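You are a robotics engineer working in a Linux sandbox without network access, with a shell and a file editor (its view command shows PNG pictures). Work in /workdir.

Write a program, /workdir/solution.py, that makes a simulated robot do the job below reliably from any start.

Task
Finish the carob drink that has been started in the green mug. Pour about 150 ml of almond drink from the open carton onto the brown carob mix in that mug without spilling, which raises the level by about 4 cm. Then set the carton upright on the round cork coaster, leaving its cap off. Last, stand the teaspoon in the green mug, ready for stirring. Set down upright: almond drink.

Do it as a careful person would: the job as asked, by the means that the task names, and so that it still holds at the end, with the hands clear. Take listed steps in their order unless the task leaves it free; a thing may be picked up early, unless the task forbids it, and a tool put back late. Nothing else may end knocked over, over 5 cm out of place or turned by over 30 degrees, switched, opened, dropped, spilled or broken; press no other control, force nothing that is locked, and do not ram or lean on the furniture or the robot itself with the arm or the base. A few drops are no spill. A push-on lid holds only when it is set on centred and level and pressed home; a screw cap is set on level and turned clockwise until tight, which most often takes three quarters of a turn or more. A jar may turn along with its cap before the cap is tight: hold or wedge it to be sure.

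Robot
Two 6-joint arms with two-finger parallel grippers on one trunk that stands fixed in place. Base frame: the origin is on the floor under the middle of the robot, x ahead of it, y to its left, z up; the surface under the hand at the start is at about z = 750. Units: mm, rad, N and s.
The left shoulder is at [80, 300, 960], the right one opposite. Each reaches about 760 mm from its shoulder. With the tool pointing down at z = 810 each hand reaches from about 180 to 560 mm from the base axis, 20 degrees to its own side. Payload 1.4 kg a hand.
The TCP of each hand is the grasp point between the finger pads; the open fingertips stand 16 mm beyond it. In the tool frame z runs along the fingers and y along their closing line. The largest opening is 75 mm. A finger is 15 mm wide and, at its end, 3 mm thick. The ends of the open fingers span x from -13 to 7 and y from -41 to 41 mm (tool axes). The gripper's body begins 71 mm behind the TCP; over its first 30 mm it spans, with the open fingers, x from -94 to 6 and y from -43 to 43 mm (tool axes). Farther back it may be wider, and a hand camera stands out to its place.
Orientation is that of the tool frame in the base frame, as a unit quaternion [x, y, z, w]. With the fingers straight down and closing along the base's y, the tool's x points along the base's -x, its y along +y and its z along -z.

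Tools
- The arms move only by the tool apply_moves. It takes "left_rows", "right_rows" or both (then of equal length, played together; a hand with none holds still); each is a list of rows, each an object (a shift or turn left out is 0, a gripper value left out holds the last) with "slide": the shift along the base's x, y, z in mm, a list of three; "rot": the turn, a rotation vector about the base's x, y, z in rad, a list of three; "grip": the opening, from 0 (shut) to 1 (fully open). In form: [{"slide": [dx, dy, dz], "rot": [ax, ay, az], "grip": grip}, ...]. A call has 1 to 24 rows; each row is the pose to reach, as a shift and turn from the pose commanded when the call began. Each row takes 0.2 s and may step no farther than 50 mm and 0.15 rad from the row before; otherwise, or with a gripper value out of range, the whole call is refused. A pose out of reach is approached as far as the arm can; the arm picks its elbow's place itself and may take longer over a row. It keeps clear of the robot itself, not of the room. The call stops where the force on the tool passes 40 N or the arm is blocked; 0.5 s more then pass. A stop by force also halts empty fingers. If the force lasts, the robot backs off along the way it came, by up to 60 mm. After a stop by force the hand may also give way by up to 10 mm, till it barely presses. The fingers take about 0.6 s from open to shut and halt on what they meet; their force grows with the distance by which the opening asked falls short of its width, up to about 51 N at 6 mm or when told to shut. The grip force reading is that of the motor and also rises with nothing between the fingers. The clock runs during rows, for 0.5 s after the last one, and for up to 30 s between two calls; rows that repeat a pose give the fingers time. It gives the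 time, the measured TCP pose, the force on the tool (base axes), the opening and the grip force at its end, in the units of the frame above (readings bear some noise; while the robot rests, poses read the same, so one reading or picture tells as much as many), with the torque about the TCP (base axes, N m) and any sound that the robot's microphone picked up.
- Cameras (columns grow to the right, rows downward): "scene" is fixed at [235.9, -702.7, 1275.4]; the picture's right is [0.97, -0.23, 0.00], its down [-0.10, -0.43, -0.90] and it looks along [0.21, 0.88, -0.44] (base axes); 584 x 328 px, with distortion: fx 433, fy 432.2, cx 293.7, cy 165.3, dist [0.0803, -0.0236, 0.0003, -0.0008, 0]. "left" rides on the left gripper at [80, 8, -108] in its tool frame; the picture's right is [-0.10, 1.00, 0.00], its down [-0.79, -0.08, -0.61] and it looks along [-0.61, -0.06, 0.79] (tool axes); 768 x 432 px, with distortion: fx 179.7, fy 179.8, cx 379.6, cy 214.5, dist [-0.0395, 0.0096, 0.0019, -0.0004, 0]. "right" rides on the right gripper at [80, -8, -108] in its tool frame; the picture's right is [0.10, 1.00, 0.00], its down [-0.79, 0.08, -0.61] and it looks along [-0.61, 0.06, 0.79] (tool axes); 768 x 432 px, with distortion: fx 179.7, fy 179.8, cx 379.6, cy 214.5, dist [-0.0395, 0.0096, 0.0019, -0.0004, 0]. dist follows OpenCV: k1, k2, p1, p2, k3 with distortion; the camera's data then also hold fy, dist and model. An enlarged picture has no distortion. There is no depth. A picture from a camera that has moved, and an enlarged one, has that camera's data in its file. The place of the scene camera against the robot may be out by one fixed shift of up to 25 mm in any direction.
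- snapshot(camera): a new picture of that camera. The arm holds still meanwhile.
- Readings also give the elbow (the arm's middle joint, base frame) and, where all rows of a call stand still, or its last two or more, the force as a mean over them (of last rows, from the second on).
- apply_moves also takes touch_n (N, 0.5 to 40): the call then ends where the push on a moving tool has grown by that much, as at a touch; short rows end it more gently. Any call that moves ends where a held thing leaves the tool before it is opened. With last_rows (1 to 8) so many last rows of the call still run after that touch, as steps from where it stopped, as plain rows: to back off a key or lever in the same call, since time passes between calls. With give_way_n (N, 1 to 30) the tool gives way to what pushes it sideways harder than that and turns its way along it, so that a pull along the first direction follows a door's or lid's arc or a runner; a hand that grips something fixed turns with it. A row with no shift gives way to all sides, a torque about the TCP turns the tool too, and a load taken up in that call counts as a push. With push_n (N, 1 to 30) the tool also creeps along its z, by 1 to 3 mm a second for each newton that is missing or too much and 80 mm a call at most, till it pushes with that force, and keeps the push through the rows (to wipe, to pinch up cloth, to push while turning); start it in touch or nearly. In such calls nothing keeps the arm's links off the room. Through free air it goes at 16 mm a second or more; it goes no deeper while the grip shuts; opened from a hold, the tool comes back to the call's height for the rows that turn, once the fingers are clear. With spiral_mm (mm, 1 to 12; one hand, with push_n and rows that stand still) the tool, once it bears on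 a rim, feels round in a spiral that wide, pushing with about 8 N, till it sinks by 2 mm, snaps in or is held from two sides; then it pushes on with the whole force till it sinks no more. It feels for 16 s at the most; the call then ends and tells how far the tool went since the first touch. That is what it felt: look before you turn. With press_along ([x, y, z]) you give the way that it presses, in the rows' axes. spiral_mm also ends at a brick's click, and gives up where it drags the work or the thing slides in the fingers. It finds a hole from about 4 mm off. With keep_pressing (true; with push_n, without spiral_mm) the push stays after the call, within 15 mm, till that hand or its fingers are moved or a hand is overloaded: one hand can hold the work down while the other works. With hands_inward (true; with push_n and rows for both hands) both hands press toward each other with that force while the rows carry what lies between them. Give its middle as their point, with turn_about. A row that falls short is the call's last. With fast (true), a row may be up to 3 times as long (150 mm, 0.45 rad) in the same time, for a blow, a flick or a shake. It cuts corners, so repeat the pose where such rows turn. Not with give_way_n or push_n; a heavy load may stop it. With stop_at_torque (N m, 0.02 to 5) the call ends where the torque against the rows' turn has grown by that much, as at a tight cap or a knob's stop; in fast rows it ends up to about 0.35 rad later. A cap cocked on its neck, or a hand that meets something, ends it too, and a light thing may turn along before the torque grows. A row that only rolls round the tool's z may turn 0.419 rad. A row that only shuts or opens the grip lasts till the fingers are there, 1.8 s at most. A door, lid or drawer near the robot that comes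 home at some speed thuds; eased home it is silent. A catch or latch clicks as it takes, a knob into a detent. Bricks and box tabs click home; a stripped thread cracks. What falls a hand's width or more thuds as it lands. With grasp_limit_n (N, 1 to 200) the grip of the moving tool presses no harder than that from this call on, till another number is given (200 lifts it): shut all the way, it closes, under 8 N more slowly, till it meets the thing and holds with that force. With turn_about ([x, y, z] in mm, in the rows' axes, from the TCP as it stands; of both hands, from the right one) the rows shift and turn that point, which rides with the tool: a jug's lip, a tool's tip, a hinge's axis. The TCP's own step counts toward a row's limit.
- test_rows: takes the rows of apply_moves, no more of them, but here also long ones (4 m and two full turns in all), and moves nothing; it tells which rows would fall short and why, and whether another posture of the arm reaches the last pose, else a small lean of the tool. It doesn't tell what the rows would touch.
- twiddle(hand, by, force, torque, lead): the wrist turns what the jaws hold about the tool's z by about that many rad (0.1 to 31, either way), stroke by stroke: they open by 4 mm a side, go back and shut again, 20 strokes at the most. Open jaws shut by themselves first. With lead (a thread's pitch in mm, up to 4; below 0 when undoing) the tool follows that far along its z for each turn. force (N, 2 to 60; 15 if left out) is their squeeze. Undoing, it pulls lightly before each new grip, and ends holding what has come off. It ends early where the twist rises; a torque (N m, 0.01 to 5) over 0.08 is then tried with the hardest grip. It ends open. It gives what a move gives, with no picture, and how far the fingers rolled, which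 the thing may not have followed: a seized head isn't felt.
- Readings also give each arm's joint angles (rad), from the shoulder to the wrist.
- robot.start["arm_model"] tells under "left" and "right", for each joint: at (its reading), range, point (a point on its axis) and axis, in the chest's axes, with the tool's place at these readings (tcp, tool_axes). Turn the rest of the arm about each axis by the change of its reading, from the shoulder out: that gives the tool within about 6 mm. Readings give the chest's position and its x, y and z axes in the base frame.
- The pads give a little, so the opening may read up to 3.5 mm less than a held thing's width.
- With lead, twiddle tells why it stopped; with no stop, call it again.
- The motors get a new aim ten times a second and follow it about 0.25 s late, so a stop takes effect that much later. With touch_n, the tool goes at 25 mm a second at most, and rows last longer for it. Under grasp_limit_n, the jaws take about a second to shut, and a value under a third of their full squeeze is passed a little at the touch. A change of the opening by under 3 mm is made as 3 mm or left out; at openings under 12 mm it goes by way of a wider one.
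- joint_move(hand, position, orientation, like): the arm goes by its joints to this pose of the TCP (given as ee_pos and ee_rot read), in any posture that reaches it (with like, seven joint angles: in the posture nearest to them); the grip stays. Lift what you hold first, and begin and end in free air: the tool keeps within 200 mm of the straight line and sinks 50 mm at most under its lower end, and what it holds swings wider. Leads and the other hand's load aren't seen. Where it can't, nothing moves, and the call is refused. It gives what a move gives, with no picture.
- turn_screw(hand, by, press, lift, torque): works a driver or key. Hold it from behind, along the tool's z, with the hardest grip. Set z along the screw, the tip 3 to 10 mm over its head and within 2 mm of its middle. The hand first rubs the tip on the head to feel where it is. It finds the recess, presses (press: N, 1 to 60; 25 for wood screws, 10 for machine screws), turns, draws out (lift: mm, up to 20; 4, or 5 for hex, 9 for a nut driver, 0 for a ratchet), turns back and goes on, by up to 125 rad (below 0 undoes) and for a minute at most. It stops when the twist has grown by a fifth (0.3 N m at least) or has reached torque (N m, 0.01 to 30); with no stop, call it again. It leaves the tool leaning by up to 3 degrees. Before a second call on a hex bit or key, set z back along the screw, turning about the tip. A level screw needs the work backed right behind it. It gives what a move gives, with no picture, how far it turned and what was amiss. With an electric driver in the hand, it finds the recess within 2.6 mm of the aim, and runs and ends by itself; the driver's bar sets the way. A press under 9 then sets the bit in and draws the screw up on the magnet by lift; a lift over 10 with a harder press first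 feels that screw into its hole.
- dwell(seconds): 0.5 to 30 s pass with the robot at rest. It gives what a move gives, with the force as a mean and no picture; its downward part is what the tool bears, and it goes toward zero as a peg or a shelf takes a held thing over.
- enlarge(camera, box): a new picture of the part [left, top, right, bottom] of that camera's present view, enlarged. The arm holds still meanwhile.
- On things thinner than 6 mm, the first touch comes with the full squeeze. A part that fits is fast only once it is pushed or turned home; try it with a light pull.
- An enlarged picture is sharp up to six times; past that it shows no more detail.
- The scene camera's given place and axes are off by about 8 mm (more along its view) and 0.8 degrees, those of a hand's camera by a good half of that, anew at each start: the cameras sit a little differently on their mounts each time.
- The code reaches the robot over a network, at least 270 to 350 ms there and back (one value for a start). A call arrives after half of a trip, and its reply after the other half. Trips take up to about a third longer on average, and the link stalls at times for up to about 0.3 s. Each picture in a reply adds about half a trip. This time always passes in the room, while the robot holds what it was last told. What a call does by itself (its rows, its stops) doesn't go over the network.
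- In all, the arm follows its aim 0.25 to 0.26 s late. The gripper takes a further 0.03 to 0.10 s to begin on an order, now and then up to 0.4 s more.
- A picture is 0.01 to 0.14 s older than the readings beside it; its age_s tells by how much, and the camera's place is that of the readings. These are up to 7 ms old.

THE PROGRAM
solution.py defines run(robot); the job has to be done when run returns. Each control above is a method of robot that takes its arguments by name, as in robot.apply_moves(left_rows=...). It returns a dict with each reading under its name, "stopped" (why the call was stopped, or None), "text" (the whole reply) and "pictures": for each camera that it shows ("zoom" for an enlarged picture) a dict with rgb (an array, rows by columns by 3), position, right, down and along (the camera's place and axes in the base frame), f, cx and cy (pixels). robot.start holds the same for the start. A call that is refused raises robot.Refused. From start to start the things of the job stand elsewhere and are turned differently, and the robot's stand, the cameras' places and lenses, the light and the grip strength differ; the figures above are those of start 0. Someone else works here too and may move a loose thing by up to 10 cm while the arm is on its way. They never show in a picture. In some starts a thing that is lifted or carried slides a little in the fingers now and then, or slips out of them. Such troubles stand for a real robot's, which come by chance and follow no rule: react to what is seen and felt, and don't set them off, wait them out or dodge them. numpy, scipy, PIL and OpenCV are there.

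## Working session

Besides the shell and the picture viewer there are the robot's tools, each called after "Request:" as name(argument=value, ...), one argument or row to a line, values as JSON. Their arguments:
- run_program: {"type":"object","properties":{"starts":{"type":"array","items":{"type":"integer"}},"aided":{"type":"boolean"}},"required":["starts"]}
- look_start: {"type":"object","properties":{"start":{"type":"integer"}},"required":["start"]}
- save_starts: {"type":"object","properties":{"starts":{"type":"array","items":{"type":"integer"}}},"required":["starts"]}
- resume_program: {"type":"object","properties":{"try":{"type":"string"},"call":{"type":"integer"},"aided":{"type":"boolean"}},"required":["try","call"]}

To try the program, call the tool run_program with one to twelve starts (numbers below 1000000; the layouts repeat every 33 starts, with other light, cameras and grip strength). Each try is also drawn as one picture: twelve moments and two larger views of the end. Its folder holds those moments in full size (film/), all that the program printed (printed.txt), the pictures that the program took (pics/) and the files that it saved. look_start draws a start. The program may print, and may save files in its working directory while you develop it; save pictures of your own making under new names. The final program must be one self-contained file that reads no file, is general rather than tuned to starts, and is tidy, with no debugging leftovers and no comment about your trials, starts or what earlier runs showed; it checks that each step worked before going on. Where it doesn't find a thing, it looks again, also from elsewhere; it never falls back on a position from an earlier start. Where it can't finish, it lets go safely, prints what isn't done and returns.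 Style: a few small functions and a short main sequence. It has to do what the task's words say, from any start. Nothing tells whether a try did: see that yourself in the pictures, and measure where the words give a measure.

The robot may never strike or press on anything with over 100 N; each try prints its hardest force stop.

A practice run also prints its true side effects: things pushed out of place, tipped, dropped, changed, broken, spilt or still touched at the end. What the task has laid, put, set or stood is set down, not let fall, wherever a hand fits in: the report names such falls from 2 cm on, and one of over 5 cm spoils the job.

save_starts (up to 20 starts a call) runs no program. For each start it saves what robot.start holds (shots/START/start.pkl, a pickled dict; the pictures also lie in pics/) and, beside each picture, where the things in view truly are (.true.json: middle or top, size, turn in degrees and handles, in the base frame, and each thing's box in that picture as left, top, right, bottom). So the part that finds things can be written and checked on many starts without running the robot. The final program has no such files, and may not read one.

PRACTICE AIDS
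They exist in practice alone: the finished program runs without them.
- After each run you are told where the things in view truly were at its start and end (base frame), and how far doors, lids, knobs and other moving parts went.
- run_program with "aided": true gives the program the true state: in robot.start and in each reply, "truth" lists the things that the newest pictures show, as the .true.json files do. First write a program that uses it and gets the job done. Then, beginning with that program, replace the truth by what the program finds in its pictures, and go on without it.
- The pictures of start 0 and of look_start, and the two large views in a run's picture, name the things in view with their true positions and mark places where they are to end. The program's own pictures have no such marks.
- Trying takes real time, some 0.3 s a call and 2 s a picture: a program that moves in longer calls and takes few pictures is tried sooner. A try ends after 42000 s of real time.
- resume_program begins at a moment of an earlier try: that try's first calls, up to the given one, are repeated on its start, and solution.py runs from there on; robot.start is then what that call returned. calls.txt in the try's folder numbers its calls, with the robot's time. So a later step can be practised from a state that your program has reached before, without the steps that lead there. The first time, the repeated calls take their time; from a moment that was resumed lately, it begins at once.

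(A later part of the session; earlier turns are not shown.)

View /workdir/dev/m.png

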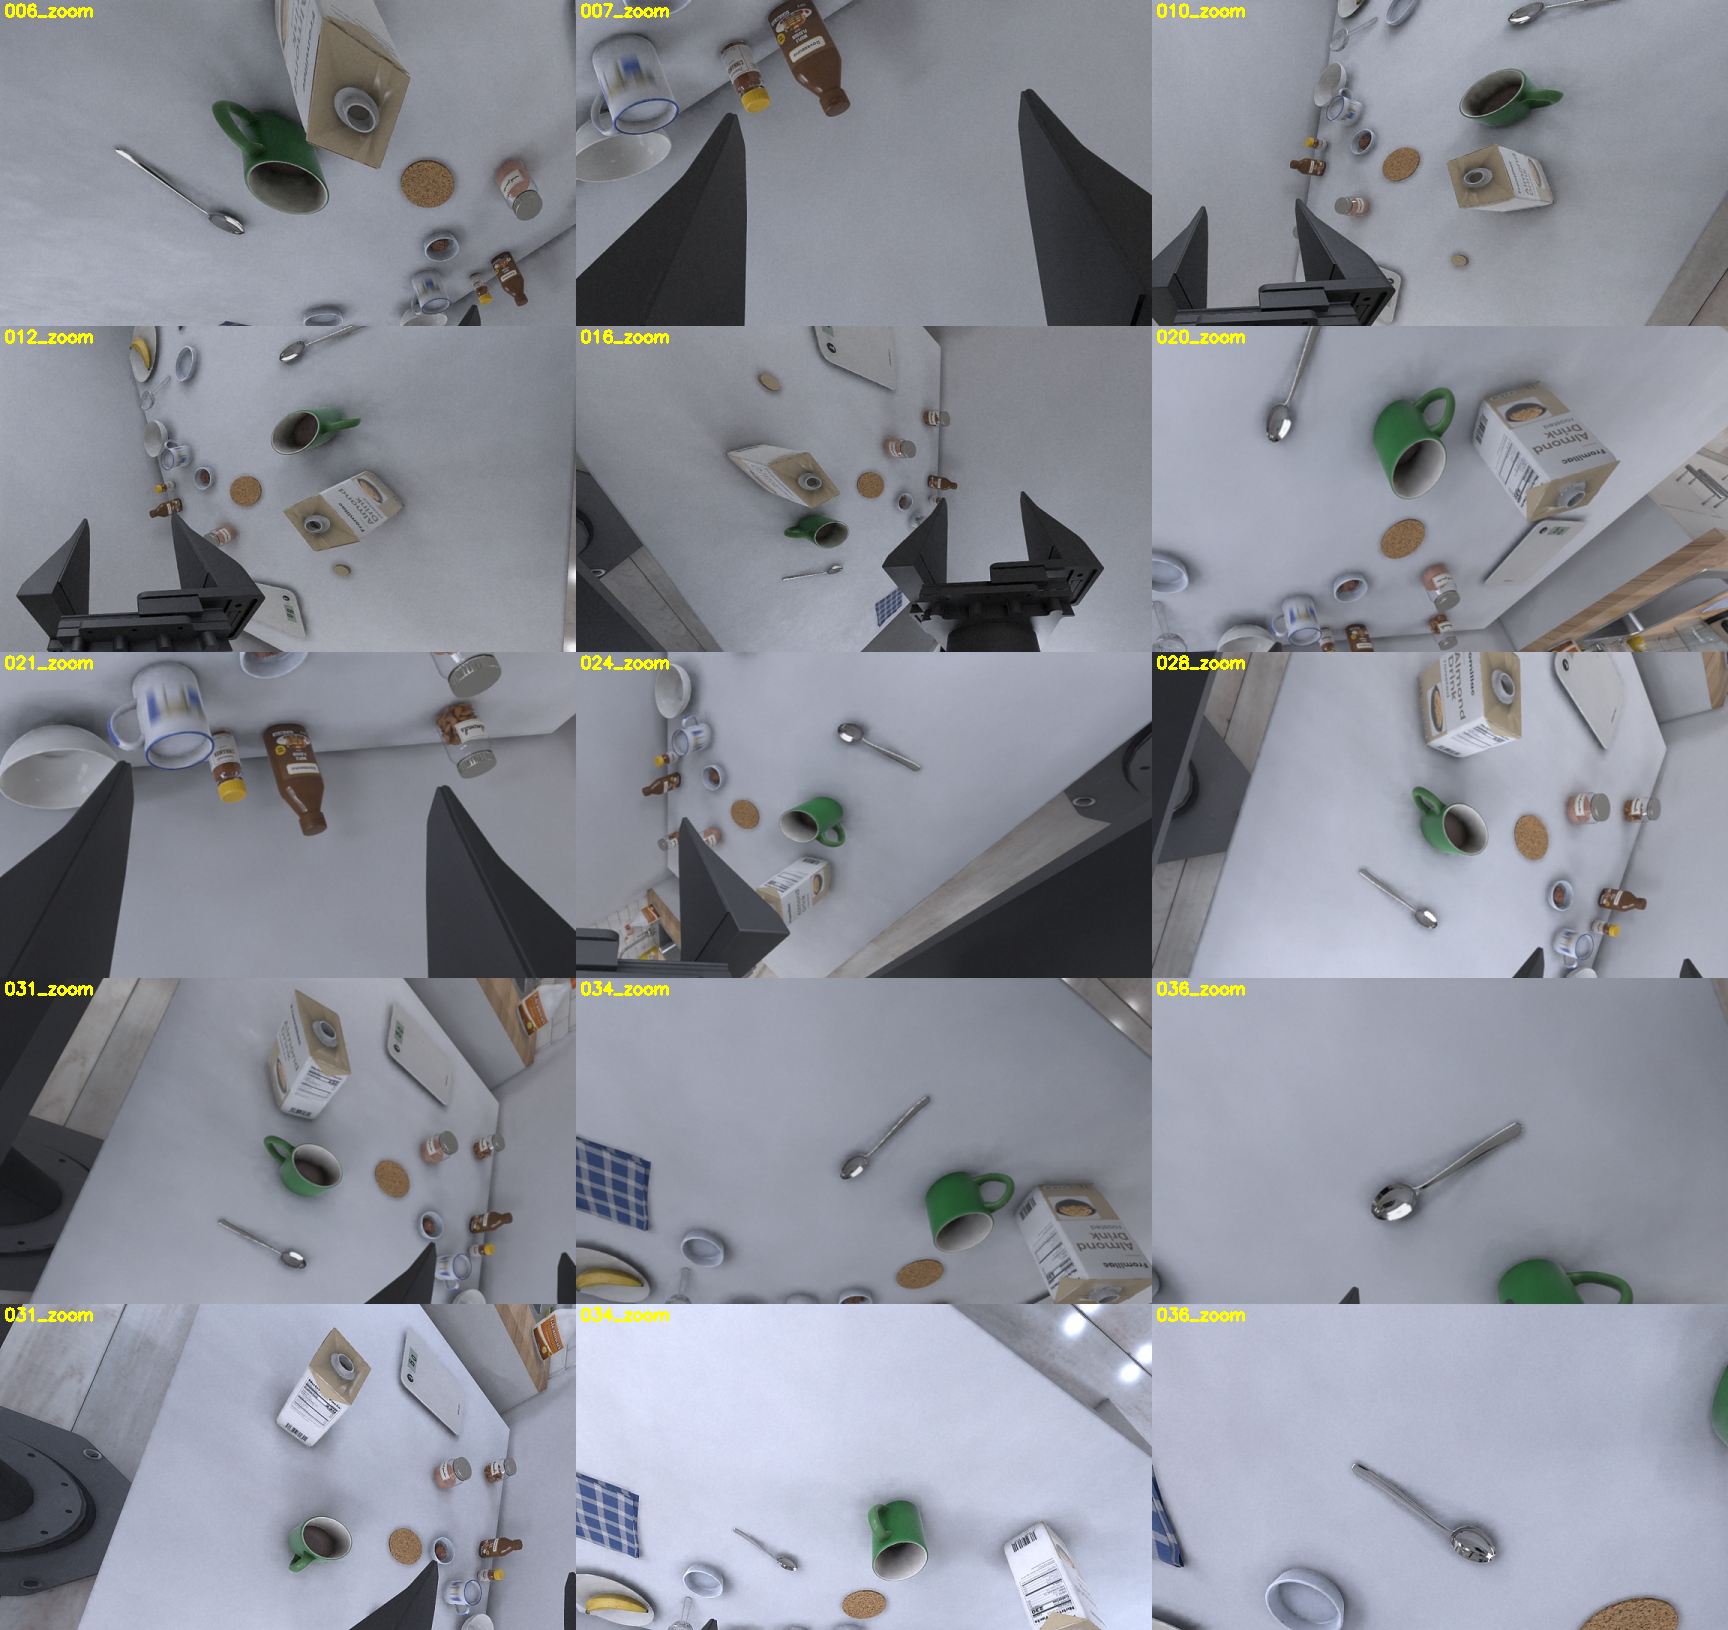

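```bash
cd /workdir; ls; ls dev runs; cat dev/kin.py
```

```text
dev
pics
runs
shots
solution.py
start0
dev:
e1.py
e2.py
e3.py
errfit.py
feas.py
kin.py
lay.py
m.png
m0.png
m1.png
m2.png
mont.py
ov.py
summ.py
survey.py
t.py
truecam.py

runs:
003_start0
004_start29
005_start14
005_start21
005_start3
005_start8
006_start33
006_start34
006_start35
006_start36
import numpy as np, pickle, time
from scipy.spatial.transform import Rotation as Rot
SIDE={'left':1,'right':-1}
def rot(axis,a): return Rot.from_rotvec(np.eye(3)['xyz'.index(axis)]*a).as_matrix()
def pose(p,R=np.eye(3)):
    T=np.eye(4); T[:3,:3]=R; T[:3,3]=p; return T
def tool(heading,pitch,roll=0):
    return rot('z',heading)@rot('y',np.pi/2+pitch)@rot('z',roll)
L1,L2,EL,L3,TOOL=264.0,252.2,0.2402,74.0,np.array([44.0,0,166.3])
LO=np.array([-2.5,-1.536,0.035,-1.536,-1.536,-2.059]); HI=np.array([2.5,2.059,3.054,1.536,1.536,2.059])
def myq(hand,j):
    s=-SIDE[hand]
    return np.array([s*j[0],j[1],j[3],j[4],s*(j[5]-np.pi/2),s*j[6]])
def fk(hand,q,full=False):
    Rb=rot('z',q[0]); sh=np.array([60,300*SIDE[hand],960])+Rb@[20,0,0]
    el=sh+Rb@rot('y',q[1])@[0,0,L1]; wr=el+Rb@rot('y',q[1]+q[2]-EL)@[0,0,L2]
    R4=Rb@rot('y',q[1]+q[2]+q[3]); W=wr+R4@[0,0,L3]
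    R=R4@rot('x',q[4])@rot('z',q[5])
    T=pose(W+R@TOOL,R)
    return (T,[sh,el,wr,W]) if full else T
def ik(hand,T):
    R=T[:3,:3]; W=T[:3,3]-R@TOOL-[60,300*SIDE[hand],960]
    yaw=np.arctan2(W[1],W[0]); c,s=np.cos(yaw),np.sin(yaw)
    M=np.array([[c,s,0],[-s,c,0],[0,0,1]])@R
    p=np.arctan2(M[0,2],M[2,2])%(2*np.pi); a=-np.arcsin(np.clip(M[1,2],-1,1)); b=np.arctan2(M[1,0],M[1,1])
    u=np.hypot(W[0],W[1])-20-L3*np.sin(p); v=W[2]-L3*np.cos(p)
    ce=(u*u+v*v-L1**2-L2**2)/(2*L1*L2)
    if abs(ce)>1: return None
    e=np.arccos(ce); q2=np.arctan2(u,v)-np.arctan2(L2*np.sin(e),L1+L2*ce)
    return np.array([yaw,q2,e+EL,p-q2-e-EL,a,b])
def margin(q): return -1 if q is None else min((q-LO).min(),(HI-q).min(),q[2]-EL)
def read_pose(r,hand): return pose(r[hand+'_ee_pos'],Rot.from_quat(r[hand+'_ee_rot']).as_matrix())
class Bot:
    def __init__(s,robot):
        s.robot=robot; s.r=dict(robot.start); s.log=[]; s.truth=robot.start.get('truth')
    def upd(s,r):
        s.r.update({k:v for k,v in r.items() if k!='pictures'})
        for k,v in r.items():
            if 'reach' in k or 'short' in k: print('!!',k,v)
        if r['stopped']: print('!! stopped',r['stopped'])
        if r.get('truth'): s.truth=r['truth']
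        return r
    def T(s,h): return read_pose(s.r,h)
    def q(s,h): return myq(h,s.r[h+'_joint angles'])
    def rows(s,h,path,grip=None,step=40,ang=0.12):
        T0=s.T(h); rows=[]; A=T0
        for B in path:
            rv=Rot.from_matrix(B[:3,:3]@A[:3,:3].T).as_rotvec(); d=B[:3,3]-A[:3,3]
            n=int(max(np.linalg.norm(d)/step,np.linalg.norm(rv)/ang))+1
            for i in range(1,n+1): rows.append(pose(A[:3,3]+d*i/n,Rot.from_rotvec(rv*i/n).as_matrix()@A[:3,:3]))
            A=B
        return rows
    def move(s,h,path,grip=None,step=40,ang=0.12,**kw):
        if isinstance(path,np.ndarray): path=[path]
        P=s.rows(h,path,grip,step,ang); T0=s.T(h)
        for k in range(0,len(P),24):
            rows=[{'slide':(T[:3,3]-T0[:3,3]).tolist(),'rot':Rot.from_matrix(T[:3,:3]@T0[:3,:3].T).as_rotvec().tolist()} for T in P[k:k+24]]
            if grip is not None:
                for x in rows: x['grip']=grip
            r=s.upd(s.robot.apply_moves(**{h+'_rows':rows},**kw)); T0=P[k:k+24][-1]
            if r['stopped']: break
        return r
    def jmove(s,h,q,**kw):
        q0=s.q(h); n=int(np.abs(q-q0).max()/0.08)+1
        return s.move(h,[fk(h,q0+(q-q0)*i/n) for i in range(1,n+1)],**kw)
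    def grip(s,h,g,**kw): return s.upd(s.robot.apply_moves(**{h+'_rows':[{'grip':g}]},**kw))
    def snap(s,c,tag='',box=None):
        r=s.upd(s.robot.snapshot(camera=c) if box is None else s.robot.enlarge(camera=c,box=[int(b) for b in box]))
        p=list(r['pictures'].values())[0]
        s.log.append(dict(cam=c,tag=tag,pic=p,r={k:v for k,v in s.r.items() if k not in('pictures','text')},truth=r.get('truth')))
        return p
    def save(s): pickle.dump(s.log,open('log.pkl','wb'))
    def thing(s,n): return [t for t in s.truth if t['name']==n][0]
CAMT={h:pose([80,7.8*SIDE[h],-107.8],Rot.from_matrix(np.array([[-0.0973*SIDE[h],0.9953,0],[-0.7863,-0.0769*SIDE[h],-0.6131],[-0.6102,-0.0597*SIDE[h],0.7900]]).T).as_matrix()) for h in SIDE}
def proj(p,X):
    X=np.atleast_2d(X)-p['position']; z=X@p['along']; x=X@p['right']/z; y=X@p['down']/z
    if 'dist' in p:
        k1,k2,p1,p2,k3=p['dist']; r2=x*x+y*y; k=1+k1*r2+k2*r2*r2
        x,y=x*k+2*p1*x*y+p2*(r2+2*x*x),y*k+p1*(r2+2*y*y)+2*p2*x*y
    return np.c_[p['f']*x+p['cx'],p.get('fy',p['f'])*y+p['cy']]
def look_pose(h,cam,target,down_in_pic=-0.4,roll=0,heading=None):
    d=np.array(target,float)-cam
    hd=np.arctan2(d[1],d[0]) if heading is None else heading
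    pitch=np.arctan2(-d[2],d[0]*np.cos(hd)+d[1]*np.sin(hd))+0.66+down_in_pic
    R=tool(hd,pitch,roll)
    return pose(cam-R@CAMT[h][:3,3],R)
```

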